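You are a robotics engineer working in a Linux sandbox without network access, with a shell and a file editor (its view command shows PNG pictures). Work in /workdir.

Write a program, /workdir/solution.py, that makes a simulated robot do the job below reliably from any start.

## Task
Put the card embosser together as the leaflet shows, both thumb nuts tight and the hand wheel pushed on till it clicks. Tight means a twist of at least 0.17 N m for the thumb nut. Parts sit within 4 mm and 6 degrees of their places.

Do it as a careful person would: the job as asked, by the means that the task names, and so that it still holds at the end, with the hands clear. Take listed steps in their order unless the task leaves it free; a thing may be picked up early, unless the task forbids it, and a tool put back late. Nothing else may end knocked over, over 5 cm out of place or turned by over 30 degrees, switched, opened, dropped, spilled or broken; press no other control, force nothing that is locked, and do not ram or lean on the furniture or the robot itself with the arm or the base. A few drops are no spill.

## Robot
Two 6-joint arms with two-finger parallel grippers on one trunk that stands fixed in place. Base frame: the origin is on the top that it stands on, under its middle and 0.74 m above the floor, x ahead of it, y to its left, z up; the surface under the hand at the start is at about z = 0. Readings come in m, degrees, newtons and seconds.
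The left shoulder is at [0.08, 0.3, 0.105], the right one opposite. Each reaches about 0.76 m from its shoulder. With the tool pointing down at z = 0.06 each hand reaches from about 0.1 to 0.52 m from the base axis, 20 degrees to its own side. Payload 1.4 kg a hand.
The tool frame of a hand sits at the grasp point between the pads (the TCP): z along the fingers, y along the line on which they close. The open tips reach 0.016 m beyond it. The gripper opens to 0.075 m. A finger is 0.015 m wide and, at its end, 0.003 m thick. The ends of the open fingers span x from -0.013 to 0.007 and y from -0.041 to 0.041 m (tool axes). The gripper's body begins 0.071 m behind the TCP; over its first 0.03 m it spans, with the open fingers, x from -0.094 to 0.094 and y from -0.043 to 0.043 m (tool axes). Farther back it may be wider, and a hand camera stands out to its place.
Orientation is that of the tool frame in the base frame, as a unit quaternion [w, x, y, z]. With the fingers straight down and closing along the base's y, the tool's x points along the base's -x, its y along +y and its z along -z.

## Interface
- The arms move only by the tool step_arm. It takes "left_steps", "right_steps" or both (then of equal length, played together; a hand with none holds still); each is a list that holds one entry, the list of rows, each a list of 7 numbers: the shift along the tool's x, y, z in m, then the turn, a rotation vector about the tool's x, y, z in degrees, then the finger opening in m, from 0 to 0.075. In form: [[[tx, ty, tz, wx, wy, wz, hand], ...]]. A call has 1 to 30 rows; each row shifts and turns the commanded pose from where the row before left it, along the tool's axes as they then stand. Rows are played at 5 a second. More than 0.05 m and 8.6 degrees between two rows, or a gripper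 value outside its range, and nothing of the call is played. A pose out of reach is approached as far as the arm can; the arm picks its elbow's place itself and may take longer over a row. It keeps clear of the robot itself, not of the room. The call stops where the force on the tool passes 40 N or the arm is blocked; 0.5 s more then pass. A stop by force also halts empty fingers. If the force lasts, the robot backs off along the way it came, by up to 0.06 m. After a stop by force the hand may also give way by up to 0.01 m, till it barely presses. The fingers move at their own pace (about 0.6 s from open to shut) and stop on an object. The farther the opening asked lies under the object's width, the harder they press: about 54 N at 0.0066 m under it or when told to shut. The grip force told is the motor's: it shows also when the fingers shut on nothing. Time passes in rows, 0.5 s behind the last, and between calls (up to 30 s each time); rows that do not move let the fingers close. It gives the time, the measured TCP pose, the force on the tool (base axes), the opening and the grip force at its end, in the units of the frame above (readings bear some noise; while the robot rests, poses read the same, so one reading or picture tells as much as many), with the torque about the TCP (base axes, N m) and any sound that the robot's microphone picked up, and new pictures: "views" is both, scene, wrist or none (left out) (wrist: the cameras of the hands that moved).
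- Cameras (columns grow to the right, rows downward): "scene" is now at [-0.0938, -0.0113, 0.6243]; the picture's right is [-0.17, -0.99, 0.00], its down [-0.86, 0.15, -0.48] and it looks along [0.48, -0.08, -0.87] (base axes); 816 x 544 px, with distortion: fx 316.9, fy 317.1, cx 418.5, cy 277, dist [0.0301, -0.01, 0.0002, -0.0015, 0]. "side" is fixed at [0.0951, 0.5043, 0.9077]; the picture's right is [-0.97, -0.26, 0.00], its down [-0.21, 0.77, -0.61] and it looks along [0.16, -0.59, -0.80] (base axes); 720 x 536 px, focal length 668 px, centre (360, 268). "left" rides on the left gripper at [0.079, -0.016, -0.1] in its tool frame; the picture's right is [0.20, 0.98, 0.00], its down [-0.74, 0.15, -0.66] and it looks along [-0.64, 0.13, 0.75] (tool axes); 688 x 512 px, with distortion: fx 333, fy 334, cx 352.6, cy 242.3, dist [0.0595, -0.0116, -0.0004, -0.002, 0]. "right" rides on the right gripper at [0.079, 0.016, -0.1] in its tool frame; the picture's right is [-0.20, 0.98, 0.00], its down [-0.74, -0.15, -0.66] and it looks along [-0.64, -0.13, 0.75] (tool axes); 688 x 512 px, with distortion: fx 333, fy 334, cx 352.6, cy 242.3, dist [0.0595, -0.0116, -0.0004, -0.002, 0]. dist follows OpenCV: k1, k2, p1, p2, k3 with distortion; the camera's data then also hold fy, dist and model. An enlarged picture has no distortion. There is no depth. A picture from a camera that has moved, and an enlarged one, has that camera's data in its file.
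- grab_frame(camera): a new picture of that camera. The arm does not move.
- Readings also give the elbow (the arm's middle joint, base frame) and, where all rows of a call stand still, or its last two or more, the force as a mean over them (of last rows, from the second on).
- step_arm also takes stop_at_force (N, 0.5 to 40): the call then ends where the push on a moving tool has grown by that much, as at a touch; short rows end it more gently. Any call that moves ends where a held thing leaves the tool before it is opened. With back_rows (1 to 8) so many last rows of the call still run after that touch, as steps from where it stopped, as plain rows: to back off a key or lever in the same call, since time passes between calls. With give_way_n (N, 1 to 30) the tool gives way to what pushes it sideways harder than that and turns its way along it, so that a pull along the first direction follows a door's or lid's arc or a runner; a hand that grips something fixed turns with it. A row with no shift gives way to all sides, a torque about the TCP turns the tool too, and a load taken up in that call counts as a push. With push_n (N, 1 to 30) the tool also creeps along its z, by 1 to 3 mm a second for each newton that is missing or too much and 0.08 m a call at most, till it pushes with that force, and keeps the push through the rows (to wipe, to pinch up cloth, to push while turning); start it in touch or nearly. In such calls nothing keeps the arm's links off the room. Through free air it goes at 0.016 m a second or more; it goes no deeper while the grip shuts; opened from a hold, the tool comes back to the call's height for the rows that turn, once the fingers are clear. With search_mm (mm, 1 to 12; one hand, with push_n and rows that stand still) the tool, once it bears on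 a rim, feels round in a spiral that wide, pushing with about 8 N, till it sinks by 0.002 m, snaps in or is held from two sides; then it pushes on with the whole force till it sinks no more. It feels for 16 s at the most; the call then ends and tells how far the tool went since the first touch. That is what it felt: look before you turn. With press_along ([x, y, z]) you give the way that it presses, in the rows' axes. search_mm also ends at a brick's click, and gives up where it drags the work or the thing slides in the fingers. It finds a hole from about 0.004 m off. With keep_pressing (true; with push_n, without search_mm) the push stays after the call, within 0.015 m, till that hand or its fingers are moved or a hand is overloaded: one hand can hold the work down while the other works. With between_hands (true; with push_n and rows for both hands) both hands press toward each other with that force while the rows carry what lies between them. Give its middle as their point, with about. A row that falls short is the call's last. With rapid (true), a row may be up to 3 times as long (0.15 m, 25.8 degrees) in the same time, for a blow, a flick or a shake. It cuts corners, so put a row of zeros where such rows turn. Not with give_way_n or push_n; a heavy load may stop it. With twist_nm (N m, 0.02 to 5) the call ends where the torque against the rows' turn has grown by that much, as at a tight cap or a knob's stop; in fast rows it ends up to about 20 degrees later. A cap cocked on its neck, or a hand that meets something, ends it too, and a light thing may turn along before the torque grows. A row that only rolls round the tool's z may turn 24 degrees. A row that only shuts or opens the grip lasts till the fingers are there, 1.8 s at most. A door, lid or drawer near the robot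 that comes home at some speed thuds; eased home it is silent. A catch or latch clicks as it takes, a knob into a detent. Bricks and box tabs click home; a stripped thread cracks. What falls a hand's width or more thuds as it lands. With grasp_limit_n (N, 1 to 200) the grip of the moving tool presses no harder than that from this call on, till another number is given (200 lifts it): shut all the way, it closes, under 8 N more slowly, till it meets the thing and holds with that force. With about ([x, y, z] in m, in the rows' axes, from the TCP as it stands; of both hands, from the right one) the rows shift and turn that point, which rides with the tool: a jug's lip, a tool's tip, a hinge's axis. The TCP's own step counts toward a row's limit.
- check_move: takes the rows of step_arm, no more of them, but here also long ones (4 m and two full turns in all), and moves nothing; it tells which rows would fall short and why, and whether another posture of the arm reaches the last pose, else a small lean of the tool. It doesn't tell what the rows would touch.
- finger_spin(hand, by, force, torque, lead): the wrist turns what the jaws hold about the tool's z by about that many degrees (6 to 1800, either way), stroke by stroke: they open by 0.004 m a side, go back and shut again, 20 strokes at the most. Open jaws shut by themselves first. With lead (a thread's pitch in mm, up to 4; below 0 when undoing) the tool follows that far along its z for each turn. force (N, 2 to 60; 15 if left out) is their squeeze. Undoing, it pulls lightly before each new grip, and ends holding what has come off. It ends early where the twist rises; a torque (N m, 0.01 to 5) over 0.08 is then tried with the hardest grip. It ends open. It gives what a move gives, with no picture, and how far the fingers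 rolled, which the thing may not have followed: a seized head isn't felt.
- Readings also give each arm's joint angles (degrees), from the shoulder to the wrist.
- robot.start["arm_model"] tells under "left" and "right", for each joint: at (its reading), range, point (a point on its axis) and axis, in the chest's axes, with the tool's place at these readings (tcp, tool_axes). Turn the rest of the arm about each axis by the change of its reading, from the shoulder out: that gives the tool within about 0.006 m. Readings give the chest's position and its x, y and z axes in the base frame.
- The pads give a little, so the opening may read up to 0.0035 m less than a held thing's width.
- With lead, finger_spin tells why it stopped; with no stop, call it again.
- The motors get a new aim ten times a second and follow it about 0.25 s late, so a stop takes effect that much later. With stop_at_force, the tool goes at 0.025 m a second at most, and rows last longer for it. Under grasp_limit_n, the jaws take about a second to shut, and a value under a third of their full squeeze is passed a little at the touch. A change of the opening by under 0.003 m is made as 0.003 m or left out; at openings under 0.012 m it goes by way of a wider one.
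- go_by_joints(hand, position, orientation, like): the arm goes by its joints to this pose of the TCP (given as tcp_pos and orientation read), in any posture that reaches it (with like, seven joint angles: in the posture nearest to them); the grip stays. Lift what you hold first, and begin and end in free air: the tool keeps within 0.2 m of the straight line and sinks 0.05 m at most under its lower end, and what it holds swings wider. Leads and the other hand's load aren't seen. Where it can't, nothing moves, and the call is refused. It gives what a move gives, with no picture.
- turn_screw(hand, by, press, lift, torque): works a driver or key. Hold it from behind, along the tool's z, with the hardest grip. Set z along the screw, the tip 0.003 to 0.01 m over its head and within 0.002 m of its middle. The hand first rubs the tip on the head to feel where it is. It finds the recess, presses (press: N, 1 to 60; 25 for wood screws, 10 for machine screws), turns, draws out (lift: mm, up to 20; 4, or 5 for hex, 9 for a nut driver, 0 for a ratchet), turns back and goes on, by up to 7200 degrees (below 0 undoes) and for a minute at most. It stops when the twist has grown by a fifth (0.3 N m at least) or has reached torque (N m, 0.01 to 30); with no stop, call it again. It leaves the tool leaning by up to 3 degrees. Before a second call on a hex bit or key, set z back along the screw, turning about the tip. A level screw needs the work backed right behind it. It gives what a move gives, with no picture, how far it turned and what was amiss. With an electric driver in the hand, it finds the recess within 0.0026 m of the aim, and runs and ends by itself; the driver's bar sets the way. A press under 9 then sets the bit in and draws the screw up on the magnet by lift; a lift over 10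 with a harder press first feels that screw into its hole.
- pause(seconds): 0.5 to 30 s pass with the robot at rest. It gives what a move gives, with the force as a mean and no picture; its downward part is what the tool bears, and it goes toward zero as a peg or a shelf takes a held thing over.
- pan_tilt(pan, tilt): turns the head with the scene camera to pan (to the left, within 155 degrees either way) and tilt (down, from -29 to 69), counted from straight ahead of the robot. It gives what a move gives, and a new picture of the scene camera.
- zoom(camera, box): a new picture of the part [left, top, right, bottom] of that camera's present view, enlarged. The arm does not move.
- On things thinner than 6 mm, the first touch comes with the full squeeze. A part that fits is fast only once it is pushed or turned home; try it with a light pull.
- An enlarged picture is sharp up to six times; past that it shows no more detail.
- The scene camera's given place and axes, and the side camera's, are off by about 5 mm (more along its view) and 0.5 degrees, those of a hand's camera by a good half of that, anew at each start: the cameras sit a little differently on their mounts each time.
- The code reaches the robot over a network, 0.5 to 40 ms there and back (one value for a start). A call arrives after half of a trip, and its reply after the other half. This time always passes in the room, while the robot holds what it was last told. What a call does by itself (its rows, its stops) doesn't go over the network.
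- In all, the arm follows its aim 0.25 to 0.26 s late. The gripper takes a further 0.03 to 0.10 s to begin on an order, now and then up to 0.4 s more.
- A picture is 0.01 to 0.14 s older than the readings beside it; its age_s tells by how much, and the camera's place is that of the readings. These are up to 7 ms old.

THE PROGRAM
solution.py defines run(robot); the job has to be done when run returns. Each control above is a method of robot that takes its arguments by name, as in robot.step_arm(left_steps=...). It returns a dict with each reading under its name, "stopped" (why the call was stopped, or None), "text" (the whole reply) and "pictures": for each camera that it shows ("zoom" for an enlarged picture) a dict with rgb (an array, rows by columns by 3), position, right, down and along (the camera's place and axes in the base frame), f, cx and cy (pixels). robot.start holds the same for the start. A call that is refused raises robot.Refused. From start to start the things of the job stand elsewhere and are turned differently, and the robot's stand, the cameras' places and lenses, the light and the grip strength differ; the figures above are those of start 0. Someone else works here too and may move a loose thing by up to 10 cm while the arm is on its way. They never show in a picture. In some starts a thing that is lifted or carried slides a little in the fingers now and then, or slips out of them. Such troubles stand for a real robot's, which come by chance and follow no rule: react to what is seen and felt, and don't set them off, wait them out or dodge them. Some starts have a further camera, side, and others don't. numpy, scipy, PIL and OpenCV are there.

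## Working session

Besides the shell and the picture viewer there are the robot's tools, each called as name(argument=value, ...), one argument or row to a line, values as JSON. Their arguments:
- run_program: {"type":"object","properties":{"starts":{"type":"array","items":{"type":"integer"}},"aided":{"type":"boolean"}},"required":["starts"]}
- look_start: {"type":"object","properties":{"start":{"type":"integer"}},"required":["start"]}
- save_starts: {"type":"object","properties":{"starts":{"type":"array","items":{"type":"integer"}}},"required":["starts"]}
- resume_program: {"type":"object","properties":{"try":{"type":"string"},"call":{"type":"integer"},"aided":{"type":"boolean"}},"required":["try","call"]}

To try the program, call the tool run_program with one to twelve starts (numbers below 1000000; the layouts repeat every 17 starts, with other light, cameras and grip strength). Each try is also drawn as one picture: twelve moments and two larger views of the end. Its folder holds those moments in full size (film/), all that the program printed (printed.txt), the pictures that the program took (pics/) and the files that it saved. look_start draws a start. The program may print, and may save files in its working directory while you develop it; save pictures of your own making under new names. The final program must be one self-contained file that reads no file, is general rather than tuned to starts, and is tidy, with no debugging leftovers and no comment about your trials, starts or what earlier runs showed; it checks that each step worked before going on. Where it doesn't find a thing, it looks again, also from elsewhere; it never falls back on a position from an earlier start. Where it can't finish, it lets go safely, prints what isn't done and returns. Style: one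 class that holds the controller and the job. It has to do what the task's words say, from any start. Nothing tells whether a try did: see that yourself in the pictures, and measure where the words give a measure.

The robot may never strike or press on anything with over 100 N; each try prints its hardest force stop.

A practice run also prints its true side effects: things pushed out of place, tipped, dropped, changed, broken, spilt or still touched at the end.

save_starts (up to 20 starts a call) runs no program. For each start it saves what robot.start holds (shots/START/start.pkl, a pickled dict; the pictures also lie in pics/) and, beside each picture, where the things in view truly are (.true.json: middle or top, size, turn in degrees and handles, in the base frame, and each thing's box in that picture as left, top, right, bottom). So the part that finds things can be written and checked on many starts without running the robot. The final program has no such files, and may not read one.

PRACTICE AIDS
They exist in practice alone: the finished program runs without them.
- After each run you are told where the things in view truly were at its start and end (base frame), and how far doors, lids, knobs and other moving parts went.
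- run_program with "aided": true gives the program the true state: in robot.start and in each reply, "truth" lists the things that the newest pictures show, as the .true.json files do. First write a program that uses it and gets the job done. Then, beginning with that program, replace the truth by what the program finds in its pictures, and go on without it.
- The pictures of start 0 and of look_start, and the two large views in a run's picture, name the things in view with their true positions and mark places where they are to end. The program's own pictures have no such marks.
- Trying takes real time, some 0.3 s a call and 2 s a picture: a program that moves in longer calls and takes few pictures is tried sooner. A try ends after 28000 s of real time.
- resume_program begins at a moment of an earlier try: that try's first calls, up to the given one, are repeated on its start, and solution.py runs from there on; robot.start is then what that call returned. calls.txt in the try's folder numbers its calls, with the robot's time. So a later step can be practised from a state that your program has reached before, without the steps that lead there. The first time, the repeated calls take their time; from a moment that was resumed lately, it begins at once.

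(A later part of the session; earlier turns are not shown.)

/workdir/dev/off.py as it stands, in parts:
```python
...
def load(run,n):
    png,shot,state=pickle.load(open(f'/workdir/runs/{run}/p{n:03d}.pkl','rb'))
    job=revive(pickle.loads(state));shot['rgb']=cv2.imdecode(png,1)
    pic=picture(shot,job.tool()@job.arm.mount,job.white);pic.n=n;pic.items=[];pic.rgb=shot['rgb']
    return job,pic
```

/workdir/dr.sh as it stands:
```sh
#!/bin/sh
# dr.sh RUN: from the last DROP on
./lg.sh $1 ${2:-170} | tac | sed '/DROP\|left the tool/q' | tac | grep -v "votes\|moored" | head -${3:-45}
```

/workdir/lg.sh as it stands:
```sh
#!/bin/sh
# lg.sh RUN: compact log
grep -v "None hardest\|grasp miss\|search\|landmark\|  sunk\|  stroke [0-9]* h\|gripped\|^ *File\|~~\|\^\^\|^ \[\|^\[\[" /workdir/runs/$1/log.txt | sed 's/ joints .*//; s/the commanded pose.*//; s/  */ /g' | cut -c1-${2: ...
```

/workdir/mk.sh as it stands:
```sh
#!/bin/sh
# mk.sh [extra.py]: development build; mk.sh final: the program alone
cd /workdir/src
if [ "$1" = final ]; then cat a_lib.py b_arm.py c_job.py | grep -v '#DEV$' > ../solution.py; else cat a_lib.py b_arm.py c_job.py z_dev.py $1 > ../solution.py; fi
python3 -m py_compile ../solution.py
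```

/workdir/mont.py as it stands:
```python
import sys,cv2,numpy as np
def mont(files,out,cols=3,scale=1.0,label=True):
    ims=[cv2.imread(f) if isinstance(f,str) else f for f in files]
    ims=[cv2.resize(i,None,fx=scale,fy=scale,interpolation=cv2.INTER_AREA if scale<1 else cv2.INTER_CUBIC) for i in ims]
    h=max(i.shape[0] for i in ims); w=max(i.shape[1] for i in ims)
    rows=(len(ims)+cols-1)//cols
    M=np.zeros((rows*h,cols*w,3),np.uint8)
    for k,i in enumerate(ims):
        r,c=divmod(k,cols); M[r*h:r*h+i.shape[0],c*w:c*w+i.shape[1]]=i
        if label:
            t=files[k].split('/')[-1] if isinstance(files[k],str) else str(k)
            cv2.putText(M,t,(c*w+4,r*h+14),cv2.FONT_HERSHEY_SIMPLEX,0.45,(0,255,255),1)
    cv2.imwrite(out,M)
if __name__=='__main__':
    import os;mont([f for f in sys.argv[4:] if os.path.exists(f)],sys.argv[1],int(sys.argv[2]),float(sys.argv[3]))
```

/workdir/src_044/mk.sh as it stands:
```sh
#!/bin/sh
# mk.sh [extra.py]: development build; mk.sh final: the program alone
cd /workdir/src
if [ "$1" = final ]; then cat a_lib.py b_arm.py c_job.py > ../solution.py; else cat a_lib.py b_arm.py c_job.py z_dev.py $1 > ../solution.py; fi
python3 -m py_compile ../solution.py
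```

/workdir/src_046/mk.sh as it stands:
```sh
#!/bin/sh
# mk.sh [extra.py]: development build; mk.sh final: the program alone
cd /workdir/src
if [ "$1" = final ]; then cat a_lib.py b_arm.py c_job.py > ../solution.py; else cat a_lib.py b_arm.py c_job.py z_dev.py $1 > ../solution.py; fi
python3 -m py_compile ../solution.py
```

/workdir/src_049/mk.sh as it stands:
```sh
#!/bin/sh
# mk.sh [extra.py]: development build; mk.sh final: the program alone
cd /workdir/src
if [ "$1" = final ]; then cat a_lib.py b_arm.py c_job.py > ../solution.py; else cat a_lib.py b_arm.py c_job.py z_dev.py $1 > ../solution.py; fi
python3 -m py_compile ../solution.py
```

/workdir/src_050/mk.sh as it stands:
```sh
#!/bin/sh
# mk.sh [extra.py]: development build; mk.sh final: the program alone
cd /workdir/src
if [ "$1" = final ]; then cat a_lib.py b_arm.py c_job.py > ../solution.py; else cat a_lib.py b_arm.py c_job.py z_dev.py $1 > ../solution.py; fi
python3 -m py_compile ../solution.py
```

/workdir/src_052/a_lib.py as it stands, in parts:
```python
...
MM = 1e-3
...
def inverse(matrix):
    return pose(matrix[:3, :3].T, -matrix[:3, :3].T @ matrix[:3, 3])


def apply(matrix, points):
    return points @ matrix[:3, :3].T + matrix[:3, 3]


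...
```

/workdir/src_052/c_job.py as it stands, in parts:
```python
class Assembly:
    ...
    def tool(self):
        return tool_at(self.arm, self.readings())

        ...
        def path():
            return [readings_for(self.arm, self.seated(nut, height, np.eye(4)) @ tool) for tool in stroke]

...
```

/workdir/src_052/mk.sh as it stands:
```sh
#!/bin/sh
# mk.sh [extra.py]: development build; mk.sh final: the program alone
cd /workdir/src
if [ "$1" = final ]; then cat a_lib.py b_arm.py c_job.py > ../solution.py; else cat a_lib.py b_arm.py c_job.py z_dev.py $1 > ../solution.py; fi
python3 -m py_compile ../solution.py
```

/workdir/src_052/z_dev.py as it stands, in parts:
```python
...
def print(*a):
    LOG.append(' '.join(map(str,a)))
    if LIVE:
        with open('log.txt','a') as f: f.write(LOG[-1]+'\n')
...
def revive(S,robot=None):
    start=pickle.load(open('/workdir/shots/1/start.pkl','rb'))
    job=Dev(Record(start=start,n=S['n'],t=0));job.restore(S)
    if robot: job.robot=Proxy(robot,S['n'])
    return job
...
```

run_program(
  starts=[154,155,156,157,158,159,160,161,162,163,164,165],
)

```text
start 154: the program ran to its end; ended at 2307 s after 885 calls; force stops 0; side effects: none; picture: runs/052_start154/film.png
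truly, at the start (base frame, m): rubber roller middle [0.406, -0.261, 0.022], turned -179.0 degrees; fluted roller middle [0.469, -0.27, 0.022], turned -179.0 degrees; bearing block middle [0.281, -0.28, 0.016], turned -89.0 degrees; pressure block middle [0.234, -0.281, 0.015], turned -89.0 degrees; bearing block middle [0.281, -0.325, 0.016], turned -89.0 degrees; pressure block middle [0.234, -0.326, 0.015], turned -89.0 degrees; bridge plate middle [0.338, -0.227, 0.018], turned -89.0 degrees; feed table middle [0.247, -0.199, 0.03], turned -89.0 degrees; thumb nut middle [0.284, -0.371, 0.013], turned -89.0 degrees; thumb nut middle [0.234, -0.372, 0.013], turned -89.0 degrees; hand wheel middle [0.34, -0.355, 0.032], turned 1.0 degrees; parts board middle [0.356, -0.267, 0.007], turned -89.0 degrees; tie ribbon middle [0.364, 0.105, 0.001]; leaflet middle [0.634, -0.27, 0.133], turned -90.0 degrees; leaflet middle [0.634, 0.16, 0.133], turned -90.0 degrees; leaflet middle [0.634, 0.59, 0.133], turned -90.0 degrees
truly, at the end (base frame, m): rubber roller middle [0.38, -0.055, 0.046], turned 0.0 degrees; fluted roller middle [0.38, -0.063, 0.078], turned -180.0 degrees; bearing block middle [0.38, -0.005, 0.062], turned -90.0 degrees; pressure block middle [0.38, -0.125, 0.093], turned -90.0 degrees; bearing block middle [0.38, -0.125, 0.062], turned -90.0 degrees; pressure block middle [0.38, -0.005, 0.093], turned -90.0 degrees; bridge plate middle [0.381, -0.065, 0.106], turned -90.0 degrees; feed table middle [0.326, -0.065, 0.038], turned -90.0 degrees; thumb nut middle [0.384, -0.01, 0.122], turned -74.0 degrees; thumb nut middle [0.363, -0.125, 0.117], turned -128.0 degrees; hand wheel middle [0.339, -0.354, 0.032], turned 1.0 degrees; tie ribbon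 middle [0.364, 0.105, 0.001]; parts board middle [0.356, -0.266, 0.007], turned -89.0 degrees; leaflet middle [0.634, 0.59, 0.133], turned -90.0 degrees; leaflet middle [0.634, 0.16, 0.133], turned -90.0 degrees; leaflet middle [0.634, -0.27, 0.133], turned -90.0 degrees
== call 885 t 2307 real 2279 end unfitted ['thumb nut', 'hand wheel']

start 155: the program ran to its end; ended at 1958 s after 700 calls; force stops 0; side effects: none; picture: runs/052_start155/film.png
truly, at the start (base frame, m): rubber roller middle [0.351, -0.272, 0.022], turned -173.0 degrees; fluted roller middle [0.415, -0.273, 0.022], turned -173.0 degrees; bearing block middle [0.229, -0.305, 0.016], turned -83.0 degrees; pressure block middle [0.182, -0.311, 0.015], turned -83.0 degrees; bearing block middle [0.235, -0.349, 0.016], turned -83.0 degrees; pressure block middle [0.188, -0.355, 0.015], turned -83.0 degrees; bridge plate middle [0.28, -0.246, 0.018], turned -83.0 degrees; feed table middle [0.187, -0.228, 0.03], turned -83.0 degrees; thumb nut middle [0.243, -0.395, 0.013], turned -83.0 degrees; thumb nut middle [0.193, -0.401, 0.013], turned -83.0 degrees; hand wheel middle [0.296, -0.373, 0.032], turned 7.0 degrees; parts board middle [0.303, -0.283, 0.007], turned -83.0 degrees; leaflet middle [0.584, -0.22, 0.133], turned -90.0 degrees; tie ribbon middle [0.314, 0.155, 0.001]; leaflet middle [0.584, 0.21, 0.133], turned -90.0 degrees; leaflet middle [0.584, 0.64, 0.133], turned -90.0 degrees
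truly, at the end (base frame, m): rubber roller middle [0.33, -0.006, 0.046], turned 0.0 degrees; fluted roller middle [0.33, -0.013, 0.078], turned 0.0 degrees; bearing block middle [0.33, 0.045, 0.062], turned -90.0 degrees; pressure block middle [0.33, 0.045, 0.093], turned 90.0 degrees; bearing block middle [0.33, -0.075, 0.062], turned -90.0 degrees; pressure block middle [0.33, -0.075, 0.093], turned -90.0 degrees; bridge plate middle [0.33, -0.015, 0.106], turned -90.0 degrees; feed table middle [0.276, -0.015, 0.038], turned 90.0 degrees; thumb nut middle [0.313, -0.075, 0.117], turned 136.0 degrees; thumb nut middle [0.347, 0.045, 0.117], turned 11.0 degrees; hand wheel middle [0.33, 0.066, 0.046], turned 180.0 degrees; tie ribbon middle [0.314, 0.155, 0.001]; leaflet middle [0.584, 0.21, 0.133], turned -90.0 degrees; leaflet middle [0.584, 0.64, 0.133], turned -90.0 degrees; parts board middle [0.301, -0.285, 0.007], turned -82.0 degrees; leaflet middle [0.584, -0.22, 0.133], turned -90.0 degrees
== call 700 t 1958 real 1768 end unfitted []

start 156: the program ran to its end; ended at 1149 s after 359 calls; force stops 0; side effects: none; picture: runs/052_start156/film.png
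truly, at the start (base frame, m): rubber roller middle [0.395, -0.267, 0.022], turned -170.0 degrees; fluted roller middle [0.459, -0.266, 0.022], turned -170.0 degrees; bearing block middle [0.275, -0.305, 0.016], turned -80.0 degrees; pressure block middle [0.228, -0.313, 0.015], turned -80.0 degrees; bearing block middle [0.282, -0.349, 0.016], turned -80.0 degrees; pressure block middle [0.236, -0.357, 0.015], turned -80.0 degrees; bridge plate middle [0.323, -0.244, 0.018], turned -80.0 degrees; feed table middle [0.229, -0.229, 0.03], turned -80.0 degrees; thumb nut middle [0.292, -0.394, 0.013], turned -80.0 degrees; thumb nut middle [0.243, -0.403, 0.013], turned -80.0 degrees; hand wheel middle [0.345, -0.37, 0.032], turned 10.0 degrees; parts board middle [0.348, -0.28, 0.007], turned -80.0 degrees; tie ribbon middle [0.364, 0.105, 0.001]; leaflet middle [0.634, -0.27, 0.133], turned -90.0 degrees; leaflet middle [0.634, 0.16, 0.133], turned -90.0 degrees; leaflet middle [0.634, 0.59, 0.133], turned -90.0 degrees
truly, at the end (base frame, m): rubber roller middle [0.38, -0.056, 0.046], turned 0.0 degrees; fluted roller middle [0.459, -0.266, 0.022], turned -170.0 degrees; bearing block middle [0.38, -0.125, 0.062], turned -90.0 degrees; pressure block middle [0.228, -0.313, 0.015], turned -80.0 degrees; bearing block middle [0.363, -0.033, 0.066], turned -71.0 degrees; pressure block middle [0.236, -0.357, 0.015], turned -80.0 degrees; bridge plate middle [0.323, -0.244, 0.018], turned -80.0 degrees; feed table middle [0.326, -0.065, 0.038], turned -89.0 degrees; thumb nut middle [0.292, -0.394, 0.013], turned -80.0 degrees; thumb nut middle [0.243, -0.403, 0.013], turned -80.0 degrees; hand wheel middle [0.345, -0.37, 0.032], turned 10.0 degrees; tie ribbon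 middle [0.364, 0.105, 0.001]; parts board middle [0.348, -0.28, 0.007], turned -80.0 degrees; leaflet middle [0.634, 0.59, 0.133], turned -90.0 degrees; leaflet middle [0.634, 0.16, 0.133], turned -90.0 degrees; leaflet middle [0.634, -0.27, 0.133], turned -90.0 degrees
== call 359 t 1149 real 1982 end unfitted ['bearing block', 'fluted roller']

start 157: the program ran to its end; ended at 1747 s after 638 calls; force stops 0; side effects: none; picture: runs/052_start157/film.png
truly, at the start (base frame, m): rubber roller middle [0.392, -0.296, 0.022], turned -168.0 degrees; fluted roller middle [0.455, -0.293, 0.022], turned -168.0 degrees; bearing block middle [0.273, -0.339, 0.016], turned -78.0 degrees; pressure block middle [0.227, -0.348, 0.015], turned -78.0 degrees; bearing block middle [0.282, -0.383, 0.016], turned -78.0 degrees; pressure block middle [0.236, -0.392, 0.015], turned -78.0 degrees; bridge plate middle [0.319, -0.276, 0.018], turned -78.0 degrees; feed table middle [0.224, -0.265, 0.03], turned -78.0 degrees; thumb nut middle [0.293, -0.427, 0.013], turned -78.0 degrees; thumb nut middle [0.244, -0.438, 0.013], turned -78.0 degrees; hand wheel middle [0.345, -0.401, 0.032], turned 12.0 degrees; parts board middle [0.344, -0.311, 0.007], turned -78.0 degrees; tie ribbon middle [0.364, 0.105, 0.001]; leaflet middle [0.634, -0.27, 0.133], turned -90.0 degrees; leaflet middle [0.634, 0.16, 0.133], turned -90.0 degrees; leaflet middle [0.634, 0.59, 0.133], turned -90.0 degrees
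truly, at the end (base frame, m): rubber roller middle [0.38, -0.056, 0.046], turned 0.0 degrees; fluted roller middle [0.38, -0.067, 0.078], turned -180.0 degrees; bearing block middle [0.38, -0.125, 0.062], turned -90.0 degrees; pressure block middle [0.38, -0.005, 0.093], turned -90.0 degrees; bearing block middle [0.38, -0.005, 0.062], turned -90.0 degrees; pressure block middle [0.38, -0.125, 0.093], turned -90.0 degrees; bridge plate middle [0.38, -0.064, 0.106], turned -90.0 degrees; feed table middle [0.326, -0.065, 0.038], turned -90.0 degrees; thumb nut middle [0.363, -0.125, 0.117], turned 24.0 degrees; thumb nut middle [0.397, -0.005, 0.117], turned -84.0 degrees; hand wheel middle [0.38, 0.016, 0.046], turned -180.0 degrees; tie ribbon middle [0.364, 0.105, 0.001]; parts board middle [0.344, -0.311, 0.007], turned -78.0 degrees; leaflet middle [0.634, 0.59, 0.133], turned -90.0 degrees; leaflet middle [0.634, 0.16, 0.133], turned -90.0 degrees; leaflet middle [0.634, -0.27, 0.133], turned -90.0 degrees
== call 638 t 1748 real 1376 end unfitted []

start 158: the program ran to its end; ended at 2469 s after 943 calls; force stops 0; side effects: none; picture: runs/052_start158/film.png
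truly, at the start (base frame, m): rubber roller middle [0.361, -0.277, 0.022], turned 178.0 degrees; fluted roller middle [0.424, -0.288, 0.022], turned 178.0 degrees; bearing block middle [0.236, -0.29, 0.016], turned -92.0 degrees; pressure block middle [0.189, -0.288, 0.015], turned -92.0 degrees; bearing block middle [0.234, -0.335, 0.016], turned -92.0 degrees; pressure block middle [0.188, -0.333, 0.015], turned -92.0 degrees; bridge plate middle [0.295, -0.24, 0.018], turned -92.0 degrees; feed table middle [0.206, -0.207, 0.03], turned -92.0 degrees; thumb nut middle [0.235, -0.381, 0.013], turned -92.0 degrees; thumb nut middle [0.185, -0.379, 0.013], turned -92.0 degrees; hand wheel middle [0.292, -0.368, 0.032], turned -2.0 degrees; parts board middle [0.312, -0.28, 0.007], turned -92.0 degrees; leaflet middle [0.584, -0.22, 0.133], turned -90.0 degrees; tie ribbon middle [0.314, 0.155, 0.001]; leaflet middle [0.584, 0.21, 0.133], turned -90.0 degrees; leaflet middle [0.584, 0.64, 0.133], turned -90.0 degrees
truly, at the end (base frame, m): rubber roller middle [0.33, -0.006, 0.046], turned 0.0 degrees; fluted roller middle [0.33, -0.017, 0.078], turned -180.0 degrees; bearing block middle [0.33, 0.045, 0.062], turned -90.0 degrees; pressure block middle [0.33, -0.075, 0.093], turned 90.0 degrees; bearing block middle [0.33, -0.075, 0.062], turned 90.0 degrees; pressure block middle [0.33, 0.045, 0.093], turned -90.0 degrees; bridge plate middle [0.33, -0.014, 0.106], turned -91.0 degrees; feed table middle [0.276, -0.015, 0.038], turned -90.0 degrees; thumb nut middle [0.313, -0.075, 0.117], turned 156.0 degrees; thumb nut middle [0.347, 0.045, 0.117], turned -172.0 degrees; hand wheel middle [0.33, 0.066, 0.046], turned 180.0 degrees; tie ribbon middle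 [0.314, 0.155, 0.001]; leaflet middle [0.584, 0.21, 0.133], turned -90.0 degrees; leaflet middle [0.584, 0.64, 0.133], turned -90.0 degrees; parts board middle [0.312, -0.28, 0.007], turned -92.0 degrees; leaflet middle [0.584, -0.22, 0.133], turned -90.0 degrees
== call 943 t 2469 real 2146 end unfitted []

start 159: the program ran to its end; ended at 1960 s after 714 calls; force stops 0; side effects: none; picture: runs/052_start159/film.png
truly, at the start (base frame, m): rubber roller middle [0.409, -0.317, 0.022], turned 175.0 degrees; fluted roller middle [0.471, -0.332, 0.022], turned 175.0 degrees; bearing block middle [0.283, -0.322, 0.016], turned -95.0 degrees; pressure block middle [0.236, -0.318, 0.015], turned -95.0 degrees; bearing block middle [0.279, -0.367, 0.016], turned -95.0 degrees; pressure block middle [0.232, -0.363, 0.015], turned -95.0 degrees; bridge plate middle [0.346, -0.276, 0.018], turned -95.0 degrees; feed table middle [0.259, -0.237, 0.03], turned -95.0 degrees; thumb nut middle [0.277, -0.413, 0.013], turned -95.0 degrees; thumb nut middle [0.227, -0.408, 0.013], turned -95.0 degrees; hand wheel middle [0.334, -0.403, 0.032], turned -5.0 degrees; parts board middle [0.36, -0.317, 0.007], turned -95.0 degrees; tie ribbon middle [0.364, 0.105, 0.001]; leaflet middle [0.634, -0.27, 0.133], turned -90.0 degrees; leaflet middle [0.634, 0.16, 0.133], turned -90.0 degrees; leaflet middle [0.634, 0.59, 0.133], turned -90.0 degrees
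truly, at the end (base frame, m): rubber roller middle [0.38, -0.056, 0.046], turned 0.0 degrees; fluted roller middle [0.38, -0.064, 0.078], turned -180.0 degrees; bearing block middle [0.38, -0.125, 0.062], turned -90.0 degrees; pressure block middle [0.38, -0.005, 0.093], turned -90.0 degrees; bearing block middle [0.38, -0.005, 0.062], turned -90.0 degrees; pressure block middle [0.38, -0.125, 0.093], turned -90.0 degrees; bridge plate middle [0.38, -0.065, 0.106], turned -91.0 degrees; feed table middle [0.326, -0.065, 0.038], turned -90.0 degrees; thumb nut middle [0.397, -0.005, 0.117], turned -103.0 degrees; thumb nut middle [0.363, -0.125, 0.117], turned -142.0 degrees; hand wheel middle [0.38, 0.016, 0.046], turned -180.0 degrees; tie ribbon middle [0.364, 0.105, 0.001]; parts board middle [0.36, -0.317, 0.007], turned -95.0 degrees; leaflet middle [0.634, 0.59, 0.133], turned -90.0 degrees; leaflet middle [0.634, -0.27, 0.133], turned -90.0 degrees; leaflet middle [0.634, 0.16, 0.133], turned -90.0 degrees
== call 714 t 1960 real 1751 end unfitted []

start 160: the program ran to its end; ended at 1792 s after 662 calls; force stops 0; side effects: none; picture: runs/052_start160/film.png
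truly, at the start (base frame, m): rubber roller middle [0.406, -0.272, 0.022], turned -170.0 degrees; fluted roller middle [0.469, -0.271, 0.022], turned -170.0 degrees; bearing block middle [0.285, -0.31, 0.016], turned -80.0 degrees; pressure block middle [0.239, -0.318, 0.015], turned -80.0 degrees; bearing block middle [0.293, -0.355, 0.016], turned -80.0 degrees; pressure block middle [0.247, -0.363, 0.015], turned -80.0 degrees; bridge plate middle [0.333, -0.249, 0.018], turned -80.0 degrees; feed table middle [0.24, -0.235, 0.03], turned -80.0 degrees; thumb nut middle [0.303, -0.4, 0.013], turned -80.0 degrees; thumb nut middle [0.253, -0.408, 0.013], turned -80.0 degrees; hand wheel middle [0.355, -0.375, 0.032], turned 10.0 degrees; parts board middle [0.358, -0.285, 0.007], turned -80.0 degrees; tie ribbon middle [0.364, 0.105, 0.001]; leaflet middle [0.634, -0.27, 0.133], turned -90.0 degrees; leaflet middle [0.634, 0.16, 0.133], turned -90.0 degrees; leaflet middle [0.634, 0.59, 0.133], turned -90.0 degrees
truly, at the end (base frame, m): rubber roller middle [0.38, -0.056, 0.046], turned 0.0 degrees; fluted roller middle [0.38, -0.067, 0.078], turned 180.0 degrees; bearing block middle [0.38, -0.125, 0.062], turned -90.0 degrees; pressure block middle [0.38, -0.125, 0.093], turned -90.0 degrees; bearing block middle [0.38, -0.005, 0.062], turned -90.0 degrees; pressure block middle [0.38, -0.005, 0.093], turned 90.0 degrees; bridge plate middle [0.38, -0.065, 0.106], turned -90.0 degrees; feed table middle [0.326, -0.065, 0.038], turned -90.0 degrees; thumb nut middle [0.363, -0.125, 0.117], turned -115.0 degrees; thumb nut middle [0.397, -0.005, 0.117], turned -101.0 degrees; hand wheel middle [0.38, 0.016, 0.046], turned 180.0 degrees; tie ribbon middle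 [0.364, 0.105, 0.001]; parts board middle [0.358, -0.28, 0.007], turned -81.0 degrees; leaflet middle [0.634, 0.59, 0.133], turned -90.0 degrees; leaflet middle [0.634, -0.27, 0.133], turned -90.0 degrees; leaflet middle [0.634, 0.16, 0.133], turned -90.0 degrees
== call 662 t 1792 real 1424 end unfitted []

start 161: the program ran to its end; ended at 1868 s after 693 calls; force stops 0; side effects: none; picture: runs/052_start161/film.png
truly, at the start (base frame, m): rubber roller middle [0.391, -0.275, 0.022], turned -171.0 degrees; fluted roller middle [0.455, -0.275, 0.022], turned -171.0 degrees; bearing block middle [0.27, -0.311, 0.016], turned -81.0 degrees; pressure block middle [0.223, -0.318, 0.015], turned -81.0 degrees; bearing block middle [0.277, -0.356, 0.016], turned -81.0 degrees; pressure block middle [0.23, -0.363, 0.015], turned -81.0 degrees; bridge plate middle [0.319, -0.251, 0.018], turned -81.0 degrees; feed table middle [0.226, -0.235, 0.03], turned -81.0 degrees; thumb nut middle [0.286, -0.401, 0.013], turned -81.0 degrees; thumb nut middle [0.236, -0.409, 0.013], turned -81.0 degrees; hand wheel middle [0.339, -0.377, 0.032], turned 9.0 degrees; parts board middle [0.343, -0.288, 0.007], turned -81.0 degrees; tie ribbon middle [0.364, 0.105, 0.001]; leaflet middle [0.634, -0.27, 0.133], turned -90.0 degrees; leaflet middle [0.634, 0.16, 0.133], turned -90.0 degrees; leaflet middle [0.634, 0.59, 0.133], turned -90.0 degrees
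truly, at the end (base frame, m): rubber roller middle [0.38, -0.056, 0.046], turned 180.0 degrees; fluted roller middle [0.38, -0.067, 0.078], turned -180.0 degrees; bearing block middle [0.38, -0.125, 0.062], turned -90.0 degrees; pressure block middle [0.38, -0.005, 0.093], turned -90.0 degrees; bearing block middle [0.38, -0.005, 0.062], turned -90.0 degrees; pressure block middle [0.38, -0.125, 0.093], turned -90.0 degrees; bridge plate middle [0.38, -0.064, 0.106], turned -90.0 degrees; feed table middle [0.326, -0.065, 0.038], turned -90.0 degrees; thumb nut middle [0.363, -0.125, 0.117], turned -99.0 degrees; thumb nut middle [0.397, -0.005, 0.117], turned 0.0 degrees; hand wheel middle [0.38, 0.016, 0.046], turned 180.0 degrees; tie ribbon middle [0.364, 0.105, 0.001]; parts board middle [0.343, -0.288, 0.007], turned -81.0 degrees; leaflet middle [0.634, 0.59, 0.133], turned -90.0 degrees; leaflet middle [0.634, 0.16, 0.133], turned -90.0 degrees; leaflet middle [0.634, -0.27, 0.133], turned -90.0 degrees
== call 693 t 1868 real 1408 end unfitted []

start 162: the program ran to its end; ended at 1618 s after 473 calls; force stops 0; side effects: none; picture: runs/052_start162/film.png
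truly, at the start (base frame, m): rubber roller middle [0.404, -0.273, 0.022], turned -180.0 degrees; fluted roller middle [0.467, -0.283, 0.022], turned -180.0 degrees; bearing block middle [0.279, -0.291, 0.016], turned -90.0 degrees; pressure block middle [0.232, -0.291, 0.015], turned -90.0 degrees; bearing block middle [0.279, -0.336, 0.016], turned -90.0 degrees; pressure block middle [0.232, -0.336, 0.015], turned -90.0 degrees; bridge plate middle [0.337, -0.239, 0.018], turned -90.0 degrees; feed table middle [0.246, -0.209, 0.03], turned -90.0 degrees; thumb nut middle [0.282, -0.382, 0.013], turned -90.0 degrees; thumb nut middle [0.232, -0.382, 0.013], turned -90.0 degrees; hand wheel middle [0.338, -0.367, 0.032], turned 0.0 degrees; parts board middle [0.355, -0.279, 0.007], turned -90.0 degrees; tie ribbon middle [0.364, 0.105, 0.001]; leaflet middle [0.634, -0.27, 0.133], turned -90.0 degrees; leaflet middle [0.634, 0.16, 0.133], turned -90.0 degrees; leaflet middle [0.634, 0.59, 0.133], turned -90.0 degrees
truly, at the end (base frame, m): rubber roller middle [0.38, -0.056, 0.046], turned 0.0 degrees; fluted roller middle [0.467, -0.283, 0.022], turned -180.0 degrees; bearing block middle [0.38, -0.125, 0.062], turned -90.0 degrees; pressure block middle [0.232, -0.291, 0.015], turned -90.0 degrees; bearing block middle [0.357, -0.075, 0.024], turned 171.0 degrees; pressure block middle [0.232, -0.336, 0.015], turned -90.0 degrees; bridge plate middle [0.336, -0.239, 0.018], turned -90.0 degrees; feed table middle [0.326, -0.064, 0.038], turned -90.0 degrees; thumb nut middle [0.281, -0.382, 0.013], turned -90.0 degrees; thumb nut middle [0.231, -0.382, 0.013], turned -90.0 degrees; hand wheel middle [0.337, -0.367, 0.032], turned 0.0 degrees; tie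 ribbon middle [0.364, 0.105, 0.001]; parts board middle [0.355, -0.279, 0.007], turned -90.0 degrees; leaflet middle [0.634, 0.59, 0.133], turned -90.0 degrees; leaflet middle [0.634, 0.16, 0.133], turned -90.0 degrees; leaflet middle [0.634, -0.27, 0.133], turned -90.0 degrees
== call 473 t 1618 real 2441 end unfitted ['bearing block', 'fluted roller']

start 163: the program ran to its end; ended at 1948 s after 746 calls; force stops 0; side effects: none; picture: runs/052_start163/film.png
truly, at the start (base frame, m): rubber roller middle [0.399, -0.281, 0.022], turned -167.0 degrees; fluted roller middle [0.462, -0.277, 0.022], turned -167.0 degrees; bearing block middle [0.281, -0.327, 0.016], turned -77.0 degrees; pressure block middle [0.235, -0.338, 0.015], turned -77.0 degrees; bearing block middle [0.291, -0.371, 0.016], turned -77.0 degrees; pressure block middle [0.245, -0.382, 0.015], turned -77.0 degrees; bridge plate middle [0.325, -0.263, 0.018], turned -77.0 degrees; feed table middle [0.231, -0.255, 0.03], turned -77.0 degrees; thumb nut middle [0.304, -0.415, 0.013], turned -77.0 degrees; thumb nut middle [0.255, -0.427, 0.013], turned -77.0 degrees; hand wheel middle [0.355, -0.387, 0.032], turned 13.0 degrees; parts board middle [0.352, -0.298, 0.007], turned -77.0 degrees; tie ribbon middle [0.364, 0.105, 0.001]; leaflet middle [0.634, -0.27, 0.133], turned -90.0 degrees; leaflet middle [0.634, 0.16, 0.133], turned -90.0 degrees; leaflet middle [0.634, 0.59, 0.133], turned -90.0 degrees
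truly, at the end (base frame, m): rubber roller middle [0.38, -0.056, 0.046], turned -180.0 degrees; fluted roller middle [0.38, -0.063, 0.078], turned 180.0 degrees; bearing block middle [0.38, -0.005, 0.062], turned -90.0 degrees; pressure block middle [0.38, -0.005, 0.093], turned -90.0 degrees; bearing block middle [0.38, -0.125, 0.062], turned -90.0 degrees; pressure block middle [0.38, -0.125, 0.093], turned -90.0 degrees; bridge plate middle [0.38, -0.065, 0.106], turned -91.0 degrees; feed table middle [0.326, -0.065, 0.038], turned -90.0 degrees; thumb nut middle [0.363, -0.125, 0.117], turned -110.0 degrees; thumb nut middle [0.397, -0.005, 0.117], turned -21.0 degrees; hand wheel middle [0.38, 0.016, 0.046], turned -180.0 degrees; tie ribbon middle [0.364, 0.105, 0.001]; parts board middle [0.351, -0.298, 0.007], turned -77.0 degrees; leaflet middle [0.634, 0.59, 0.133], turned -90.0 degrees; leaflet middle [0.634, 0.16, 0.133], turned -90.0 degrees; leaflet middle [0.634, -0.27, 0.133], turned -90.0 degrees
== call 746 t 1948 real 1546 end unfitted []

start 164: the program ran to its end; ended at 1500 s after 479 calls; force stops 0; side effects: none; picture: runs/052_start164/film.png
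truly, at the start (base frame, m): rubber roller middle [0.383, -0.305, 0.022], turned 171.0 degrees; fluted roller middle [0.443, -0.325, 0.022], turned 171.0 degrees; bearing block middle [0.257, -0.301, 0.016], turned -99.0 degrees; pressure block middle [0.21, -0.294, 0.015], turned -99.0 degrees; bearing block middle [0.249, -0.346, 0.016], turned -99.0 degrees; pressure block middle [0.203, -0.338, 0.015], turned -99.0 degrees; bridge plate middle [0.322, -0.26, 0.018], turned -99.0 degrees; feed table middle [0.238, -0.215, 0.03], turned -99.0 degrees; thumb nut middle [0.244, -0.391, 0.013], turned -99.0 degrees; thumb nut middle [0.194, -0.383, 0.013], turned -99.0 degrees; hand wheel middle [0.301, -0.386, 0.032], turned -9.0 degrees; parts board middle [0.333, -0.302, 0.007], turned -99.0 degrees; tie ribbon middle [0.364, 0.105, 0.001]; leaflet middle [0.634, -0.27, 0.133], turned -90.0 degrees; leaflet middle [0.634, 0.16, 0.133], turned -90.0 degrees; leaflet middle [0.634, 0.59, 0.133], turned -90.0 degrees
truly, at the end (base frame, m): rubber roller middle [0.38, -0.055, 0.046], turned 0.0 degrees; fluted roller middle [0.443, -0.325, 0.022], turned 171.0 degrees; bearing block middle [0.346, -0.083, 0.024], turned -156.0 degrees; pressure block middle [0.21, -0.294, 0.015], turned -99.0 degrees; bearing block middle [0.38, -0.125, 0.062], turned -90.0 degrees; pressure block middle [0.203, -0.338, 0.015], turned -99.0 degrees; bridge plate middle [0.322, -0.259, 0.018], turned -99.0 degrees; feed table middle [0.326, -0.065, 0.038], turned -90.0 degrees; thumb nut middle [0.243, -0.391, 0.013], turned -99.0 degrees; thumb nut middle [0.194, -0.383, 0.013], turned -99.0 degrees; hand wheel middle [0.301, -0.386, 0.032], turned -9.0 degrees; tie ribbon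 middle [0.364, 0.105, 0.001]; parts board middle [0.333, -0.302, 0.007], turned -99.0 degrees; leaflet middle [0.634, 0.59, 0.133], turned -90.0 degrees; leaflet middle [0.634, 0.16, 0.133], turned -90.0 degrees; leaflet middle [0.634, -0.27, 0.133], turned -90.0 degrees
== call 479 t 1500 real 2293 end unfitted ['bearing block', 'fluted roller']

start 165: the program ran to its end; ended at 1934 s after 727 calls; force stops 0; side effects: none; picture: runs/052_start165/film.png
truly, at the start (base frame, m): rubber roller middle [0.412, -0.283, 0.022], turned 178.0 degrees; fluted roller middle [0.475, -0.295, 0.022], turned 178.0 degrees; bearing block middle [0.287, -0.295, 0.016], turned -92.0 degrees; pressure block middle [0.24, -0.293, 0.015], turned -92.0 degrees; bearing block middle [0.285, -0.339, 0.016], turned -92.0 degrees; pressure block middle [0.238, -0.338, 0.015], turned -92.0 degrees; bridge plate middle [0.347, -0.245, 0.018], turned -92.0 degrees; feed table middle [0.258, -0.211, 0.03], turned -92.0 degrees; thumb nut middle [0.285, -0.386, 0.013], turned -92.0 degrees; thumb nut middle [0.235, -0.383, 0.013], turned -92.0 degrees; hand wheel middle [0.341, -0.373, 0.032], turned -2.0 degrees; parts board middle [0.363, -0.286, 0.007], turned -92.0 degrees; tie ribbon middle [0.364, 0.105, 0.001]; leaflet middle [0.634, -0.27, 0.133], turned -90.0 degrees; leaflet middle [0.634, 0.16, 0.133], turned -90.0 degrees; leaflet middle [0.634, 0.59, 0.133], turned -90.0 degrees
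truly, at the end (base frame, m): rubber roller middle [0.38, -0.056, 0.046], turned 0.0 degrees; fluted roller middle [0.38, -0.064, 0.078], turned -180.0 degrees; bearing block middle [0.38, -0.125, 0.062], turned -90.0 degrees; pressure block middle [0.38, -0.005, 0.093], turned -90.0 degrees; bearing block middle [0.38, -0.005, 0.062], turned -90.0 degrees; pressure block middle [0.38, -0.125, 0.093], turned -90.0 degrees; bridge plate middle [0.38, -0.064, 0.106], turned -90.0 degrees; feed table middle [0.326, -0.065, 0.038], turned 90.0 degrees; thumb nut middle [0.363, -0.125, 0.117], turned -112.0 degrees; thumb nut middle [0.397, -0.005, 0.117], turned -100.0 degrees; hand wheel middle [0.38, 0.016, 0.046], turned -180.0 degrees; tie ribbon middle [0.364, 0.105, 0.001]; parts board middle [0.363, -0.286, 0.007], turned -92.0 degrees; leaflet middle [0.634, 0.59, 0.133], turned -90.0 degrees; leaflet middle [0.634, 0.16, 0.133], turned -90.0 degrees; leaflet middle [0.634, -0.27, 0.133], turned -90.0 degrees
== call 727 t 1934 real 1568 end unfitted []
```

```bash
cd /workdir && grep -n "left the tool" runs/0{4[4-9],5}*_start*/log.txt | cut -c1-130; sed -n 1,12p runs/050_start131/calls.txt | cut -c1-250; grep -n "^61[01] \|^60[89] " runs/050_start131/calls.txt | cut -c1-300
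```

```text
runs/044_start45/log.txt:54:  ! 77 step_arm stopped in row 5 (right hand): the held thing left the tool; the commanded pose is now
runs/044_start50/log.txt:55:  ! 81 step_arm stopped in row 5 (right hand): the held thing left the tool; the commanded pose is now
runs/044_start55/log.txt:56:  ! 85 step_arm stopped in row 3 (right hand): the held thing left the tool; the commanded pose is now
runs/044_start62/log.txt:58:  ! 84 step_arm stopped in row 5 (right hand): the held thing left the tool; the commanded pose is now
runs/044_start62/log.txt:218:  ! 622 step_arm stopped in row 5 (right hand): the held thing left the tool; the commanded pose is n
runs/044_start64/log.txt:126:  ! 253 step_arm stopped in row 6 (right hand): the held thing left the tool; the commanded pose is n
runs/044_start65/log.txt:71:  ! 113 step_arm stopped in row 1 (right hand): the held thing left the tool; the commanded pose is no
runs/046_start0/log.txt:28:  ! 33 step_arm stopped in row 2 (right hand): the held thing left the tool; the commanded pose is now 
runs/046_start1/log.txt:55:  ! 87 step_arm stopped in row 5 (right hand): the held thing left the tool; the commanded pose is now 
runs/046_start6/log.txt:86:  ! 158 step_arm stopped in row 1 (right hand): the held thing left the tool; the commanded pose is now
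runs/047_start50/log.txt:55:  ! 165 step_arm stopped in row 25 (right hand): the held thing left the tool; the commanded pose is n
runs/048_start102/log.txt:70:  ! 95 step_arm stopped in row 1 (right hand): the held thing left the tool; the commanded pose is no
runs/048_start102/log.txt:219:  ! 511 step_arm stopped in row 10 (right hand): the held thing left the tool; the commanded pose is
runs/048_start110/log.txt:107:  ! 199 step_arm stopped in row 1 (right hand): the held thing left the tool; the commanded pose is 
runs/049_start118/log.txt:121:  ! 219 step_arm stopped in row 5 (right hand): the held thing left the tool; the commanded pose is 
runs/049_start118/log.txt:232:  ! 604 step_arm stopped in row 1 (right hand): the held thing left the tool; the commanded pose is 
runs/049_start121/log.txt:230:  ! 535 step_arm stopped in row 5 (right hand): the held thing left the tool; the commanded pose is 
runs/049_start124/log.txt:64:  ! 102 step_arm stopped in row 4 (right hand): the held thing left the tool; the commanded pose is n
runs/050_start130/log.txt:59:  ! 85 step_arm stopped in row 9 (right hand): the held thing left the tool; the commanded pose is no
runs/050_start130/log.txt:82:  ! 131 step_arm stopped in row 1 (right hand): the held thing left the tool; the commanded pose is n
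runs/050_start131/log.txt:264:  ! 611 step_arm stopped in row 5 (right hand): the held thing left the tool; the commanded pose is 
runs/050_start133/log.txt:76:  ! 129 step_arm stopped in row 6 (right hand): the held thing left the tool; the commanded pose is n
runs/050_start135/log.txt:150:  ! 281 step_arm stopped in row 7 (right hand): the held thing left the tool; the commanded pose is 
runs/050_start135/log.txt:502:  ! 1102 step_arm stopped in row 13 (right hand): the held thing left the tool; the commanded pose i
runs/050_start136/log.txt:156:  ! 290 step_arm stopped in row 6 (right hand): the held thing left the tool; the commanded pose is 
runs/051_start144/log.txt:71:  ! 114 step_arm stopped in row 5 (right hand): the held thing left the tool; the commanded pose is n
runs/051_start147/log.txt:196:  ! 261 step_arm stopped in row 5 (right hand): the held thing left the tool; the commanded pose is 
runs/051_start148/log.txt:68:  ! 108 step_arm stopped in row 1 (right hand): the held thing left the tool; the commanded pose is n
runs/051_start148/log.txt:115:  ! 186 step_arm stopped in row 7 (right hand): the held thing left the tool; the commanded pose is 
runs/051_start152/log.txt:28:  ! 29 step_arm stopped in row 5 (right hand): the held thing left the tool; the commanded pose is no
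runs/052_start154/log.txt:185:  ! 323 step_arm stopped in row 5 (right hand): the held thing left the tool; the commanded pose is 
runs/052_start158/log.txt:57:  ! 81 step_arm stopped in row 15 (right hand): the held thing left the tool; the commanded pose is n
runs/052_start158/log.txt:131:  ! 170 step_arm stopped in row 17 (right hand): the held thing left the tool; the commanded pose is
runs/052_start158/log.txt:157:  ! 196 step_arm stopped in row 8 (right hand): the held thing left the tool; the commanded pose is 
runs/052_start158/log.txt:241:  ! 306 step_arm stopped in row 2 (right hand): the held thing left the tool; the commanded pose is 
runs/052_start158/log.txt:358:  ! 540 step_arm stopped in row 10 (right hand): the held thing left the tool; the commanded pose is
1 1.7 s step_arm
2 2.4 s go_by_joints
3 6.8 s step_arm
4 6.8 s zoom
5 10.8 s step_arm
6 10.9 s zoom
7 13.8 s step_arm
8 13.8 s zoom
9 18.3 s step_arm
10 18.3 s zoom
11 20.9 s step_arm
12 20.9 s zoom
608:608 1568.0 s step_arm
609:609 1568.0 s zoom
610:610 1569.3 s step_arm
611:611 1571.0 s step_arm
```

```bash
cd /workdir && grep -h DROP runs/052_start1{54,56,62,64}/log.txt; ./dr.sh 052_start154 170 60 | grep -v "placed\|NONE"; ./dr.sh 052_start156 170 40 | grep -v "placed\|NONE" | head -20
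```

```text
  DROP 160 pressure block [-144.3  -35.7    7.2] [-0.5 -0.1  0.2]
  DROP 193 pressure block [-142.5 -124.7   72.1] [ -0.6  -1.6 -27.5]
  DROP 501 thumb nut [ 16.1  60.5 134.9] [ 0.8 -1.8 44.4]
  DROP 81 bearing block [ -93.9 -286.6  103.3] [-0.5 -0.5  9.5]
  DROP 106 bearing block [ -1.5 -56.8 121.6] [-0.6 -0.1  0.8]
  DROP 80 bearing block [ -0.6 -59.5 120.4] [0.2 0.2 0.4]
  DROP 125 bearing block [ -0.8 -59.6 120.3] [-0.7  0.1  0.8]
  DROP 83 bearing block [ -1.1 -58.4 120.1] [-0.2  0.1  0.9]
 DROP 501 thumb nut [ 16.1 60.5 134.9] [ 0.8 -1.8 44.4]
Trouble: dropped on purpose.
== call 506 t 1237 real 1046 thumb nut
Trouble: the thumb nut isn't to be found.
== call 535 t 1314 real 1161 thumb nut
Trouble: the thumb nut isn't to be found.
== call 564 t 1400 real 1280 thumb nut
Trouble: the thumb nut isn't to be found.
== call 593 t 1483 real 1407 thumb nut
Trouble: the thumb nut isn't to be found.
 DROP 106 bearing block [ -1.5 -56.8 121.6] [-0.6 -0.1 0.8]
Trouble: dropped on purpose.
== call 111 t 242 real 313 bearing block
 plan bearing block ease 3.6 [-1.9 0. 26.5] [ 0. -10. 0.] [ 266.9 -314.3 3. ] [-0. 0. 8.3]
 line up 157 height 4.4 off [-0.89 -0.5 0.43]
 line up 159 height 4.5 off [-1.13 -1.39 0.19]
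 line up 161 height 7.9 off [ 1.82 -0.55 0.16]
 line up 163 height 3.2 off [ 0.07 -0.32 0.12]
 seen in 6.5
 down 3.6 [1.1, 0.3, 0.5]
 seen down 3.6
== call 172 t 417 real 650 bearing block
 plan bearing block ease -99.0 False [360.5 -56.1 84.5] [117.7 49.9 37.3]
 stage 3.7 ('[359.2 -56. 89.5] [ -6.6 -42.2 -40.8]', '[ 232.7 -106.6 -0.1] [ 0. 0. -0.7]', '[ 232.7 -102.9 23.6] [-11.7 11.8 88.8]')
== call 174 t 422 real 660 bearing block
 plan bearing block ease -99.0 False [374.4 -48.2 84.2] [138.6 35.9 -79.4]
 stage 1.8 ('[364.7 -53.5 93.2] [ 1. -10.2 30.1]', '[ 228.9 -106.6 4. ] [ 0.1 22. -0.6]', '[ 222.1 -106.5 22.8] [ -0.3 -48. -0.6]')
== call 202 t 533 real 943 bearing block
 plan bearing block ease -99.0 False [344.9 -46.7 72.1] [-14.7 58.3 22.9]
 stage 3.8 ('[346.1 -45.7 89.4] [ 26.3 -18. -62.1]', '[ 224. -111.5 10.9] [-23. 87.8 23. ]', '[ 232.7 -106.6 25.1] [ -0. -0. -60.7]')
```

```bash
cd /workdir && ./mk.sh && cd dev && cat > t85.py <<'EOF'
exec(open('off.py').read())
import re
for f in sorted(glob.glob('../runs/0[45]*_start*/log.txt')):
    d=os.path.dirname(f)
    if d.split('/')[-1]<'044': continue
    L=open(f).read().split('\n')
    for i,l in enumerate(L):
        m=re.match(r'  ! (\d+) step_arm stopped in row (\d+).*left the tool',l)
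        if m:
            n=int(m.group(1));S=sorted(int(os.path.basename(s)[1:-4]) for s in glob.glob(d+'/s*.pkl'));s=[k for k in S if k>=n]
            if not s: continue
            g=max([j for j in range(i) if 'gripped' in L[j]]);kind=[x for x in L[:i] if x.startswith('== call')][-1].split(' ',7)[-1]
            try: j=revive(pickle.load(open(f'{d}/s{s[0]:03d}.pkl','rb')))
            except Exception as e: print(e);continue
            C={int(c.split()[0]):float(c.split()[1]) for c in open(d+'/calls.txt') if c[0].isdigit()}
            P=sorted(int(os.path.basename(s)[1:-4]) for s in glob.glob(d+'/p*.pkl'));
            print(d.split('/')[-1],kind,'call',n,'row',m.group(2),(apply(inverse(j.site),j.tool()[:3,3])/MM-(0,0,40)).round(),'lines since grip',i-g,'|',L[i-1][:50])
EOF
python3 t85.py
```

```text
044_start45 bearing block call 77 row 5 [-136. -284.   22.] lines since grip 1 |   gripped 0.0186 38.5
044_start50 bearing block call 81 row 5 [ -93. -272.  103.] lines since grip 1 |   gripped 0.0186 43.6
044_start55 bearing block call 85 row 3 [ -98. -320.   58.] lines since grip 1 |   gripped 0.0185 57.9
044_start62 bearing block call 84 row 5 [-128. -238.  106.] lines since grip 1 |   gripped 0.0187 38.9
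044_start62 hand wheel call 622 row 5 [ -84. -324.   31.] lines since grip 1 |   gripped 0.05 52.0
044_start64 bridge plate call 253 row 6 [ -25. -192.  117.] lines since grip 1 |   gripped 0.0515 55.8
044_start65 bearing block call 113 row 1 [ -86. -289.   25.] lines since grip 1 |   gripped 0.0184 55.0
046_start0 tumble call 33 row 2 [-153.  -29.   -2.] lines since grip 1 |   gripped 0.0213 54.3
046_start1 tumble call 87 row 5 [-142.   10.    6.] lines since grip 1 |   gripped 0.0239 40.0
046_start6 right pressure block call 158 row 1 [-148.  -27.   47.] lines since grip 3 |    see 157 pressure block NONE
047_start50 bearing block call 165 row 25 [-143.  -44.   47.] lines since grip 1 |   gripped 0.0186 45.1
048_start102 bearing block call 95 row 1 [-102. -241.   60.] lines since grip 2 | Trouble: the bearing block has left the fingers.
048_start102 thumb nut call 511 row 10 [ 22.  60. 152.] lines since grip 14 |   ! 507 step_arm None heard: thud
048_start110 pressure block call 199 row 1 [-143.  -35.   47.] lines since grip 1 |   gripped 0.0182 51.3
049_start118 pressure block call 219 row 5 [-146.  -35.  137.] lines since grip 1 |   gripped 0.0182 60.4
049_start118 hand wheel call 604 row 1 [ -3. 118.  47.] lines since grip 1 |   gripped 0.0504 59.3
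049_start121 thumb nut call 535 row 5 [-145.  -35.  130.] lines since grip 1 |   gripped 0.0239 44.4
049_start124 bearing block call 102 row 4 [-146.  -37.  129.] lines since grip 1 |   gripped 0.0184 57.6
050_start130 bearing block call 85 row 9 [ -65. -188.  158.] lines since grip 1 |   gripped 0.0186 39.1
050_start130 bearing block call 131 row 1 [-147.  -28.   42.] lines since grip 1 |   gripped 0.0213 50.8
050_start131 thumb nut call 611 row 5 [-144.  -38.   55.] lines since grip 1 |   gripped 0.024 41.3
050_start133 bearing block call 129 row 6 [-133.  -47.  153.] lines since grip 1 |   gripped 0.0184 54.7
050_start135 pressure block call 281 row 7 [-115.  -33.  149.] lines since grip 1 |   gripped 0.0182 45.0
050_start135 pressure block call 1102 row 13 [-161.  -37.   63.] lines since grip 45 | Trouble: the pressure block won't go in.
050_start136 thumb nut call 290 row 6 [-110. -329.  146.] lines since grip 1 |   gripped 0.0234 43.5
051_start144 bearing block call 114 row 5 [-110. -292.   60.] lines since grip 1 |   gripped 0.0182 51.4
051_start147 bearing block call 261 row 5 [-144.  -40.   54.] lines since grip 1 |   gripped 0.0184 39.5
051_start148 bearing block call 108 row 1 [ -99. -275.   63.] lines since grip 1 |   gripped 0.0185 52.4
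051_start148 pressure block call 186 row 7 [-120. -218.  151.] lines since grip 1 |   gripped 0.0185 52.4
051_start152 feed table call 29 row 5 [-123. -190.  165.] lines since grip 1 |   gripped 0.0433 35.8
052_start154 thumb nut call 323 row 5 [ -97. -308.   50.] lines since grip 1 |   gripped 0.0238 49.6
052_start158 bearing block call 81 row 15 [-145.  -33.   50.] lines since grip 1 |   gripped 0.0185 41.7
052_start158 bearing block call 170 row 17 [-145.  -34.   49.] lines since grip 1 |   gripped 0.0185 42.2
052_start158 bearing block call 196 row 8 [-92. -40. 145.] lines since grip 1 |   gripped 0.0185 43.4
052_start158 bearing block call 306 row 2 [-140.  -45.   48.] lines since grip 1 |   gripped 0.0185 56.7
052_start158 thumb nut call 540 row 10 [-151. -364.  206.] lines since grip 1 |   gripped 0.0228 56.4
```

```bash
cd /workdir && sed -n '/== call 506/,/== call 535/p' runs/052_start154/log.txt | cut -c1-150; python3 mont.py v/a.png 3 0.7 runs/052_start154/o{507,509,511,514,516,518,520,522,524}.jpg
```

```text
== call 506 t 1237 real 1046 thumb nut
   see 507 thumb nut NONE
  placed 507 None
   see 507 thumb nut NONE
  placed 507 None
   see 509 thumb nut NONE
  placed 509 None
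   see 509 thumb nut NONE
  placed 509 None
   see 511 thumb nut NONE
  placed 511 None
   see 511 thumb nut NONE
  placed 511 None
   search 514 thumb nut 23.1s None
   search 516 thumb nut 3.4s None
   search 518 thumb nut 3.5s None
   search 520 thumb nut 20.6s None
   search 522 thumb nut 7.0s None
   search 524 thumb nut 4.4s None
   search 526 thumb nut 0.0s None
   search 528 thumb nut 10.0s None
   search 530 thumb nut 0.0s None
   search 532 thumb nut 1.3s None
   search 534 thumb nut 1.4s None
Trouble: the thumb nut isn't to be found.
== call 535 t 1314 real 1161 thumb nut
```

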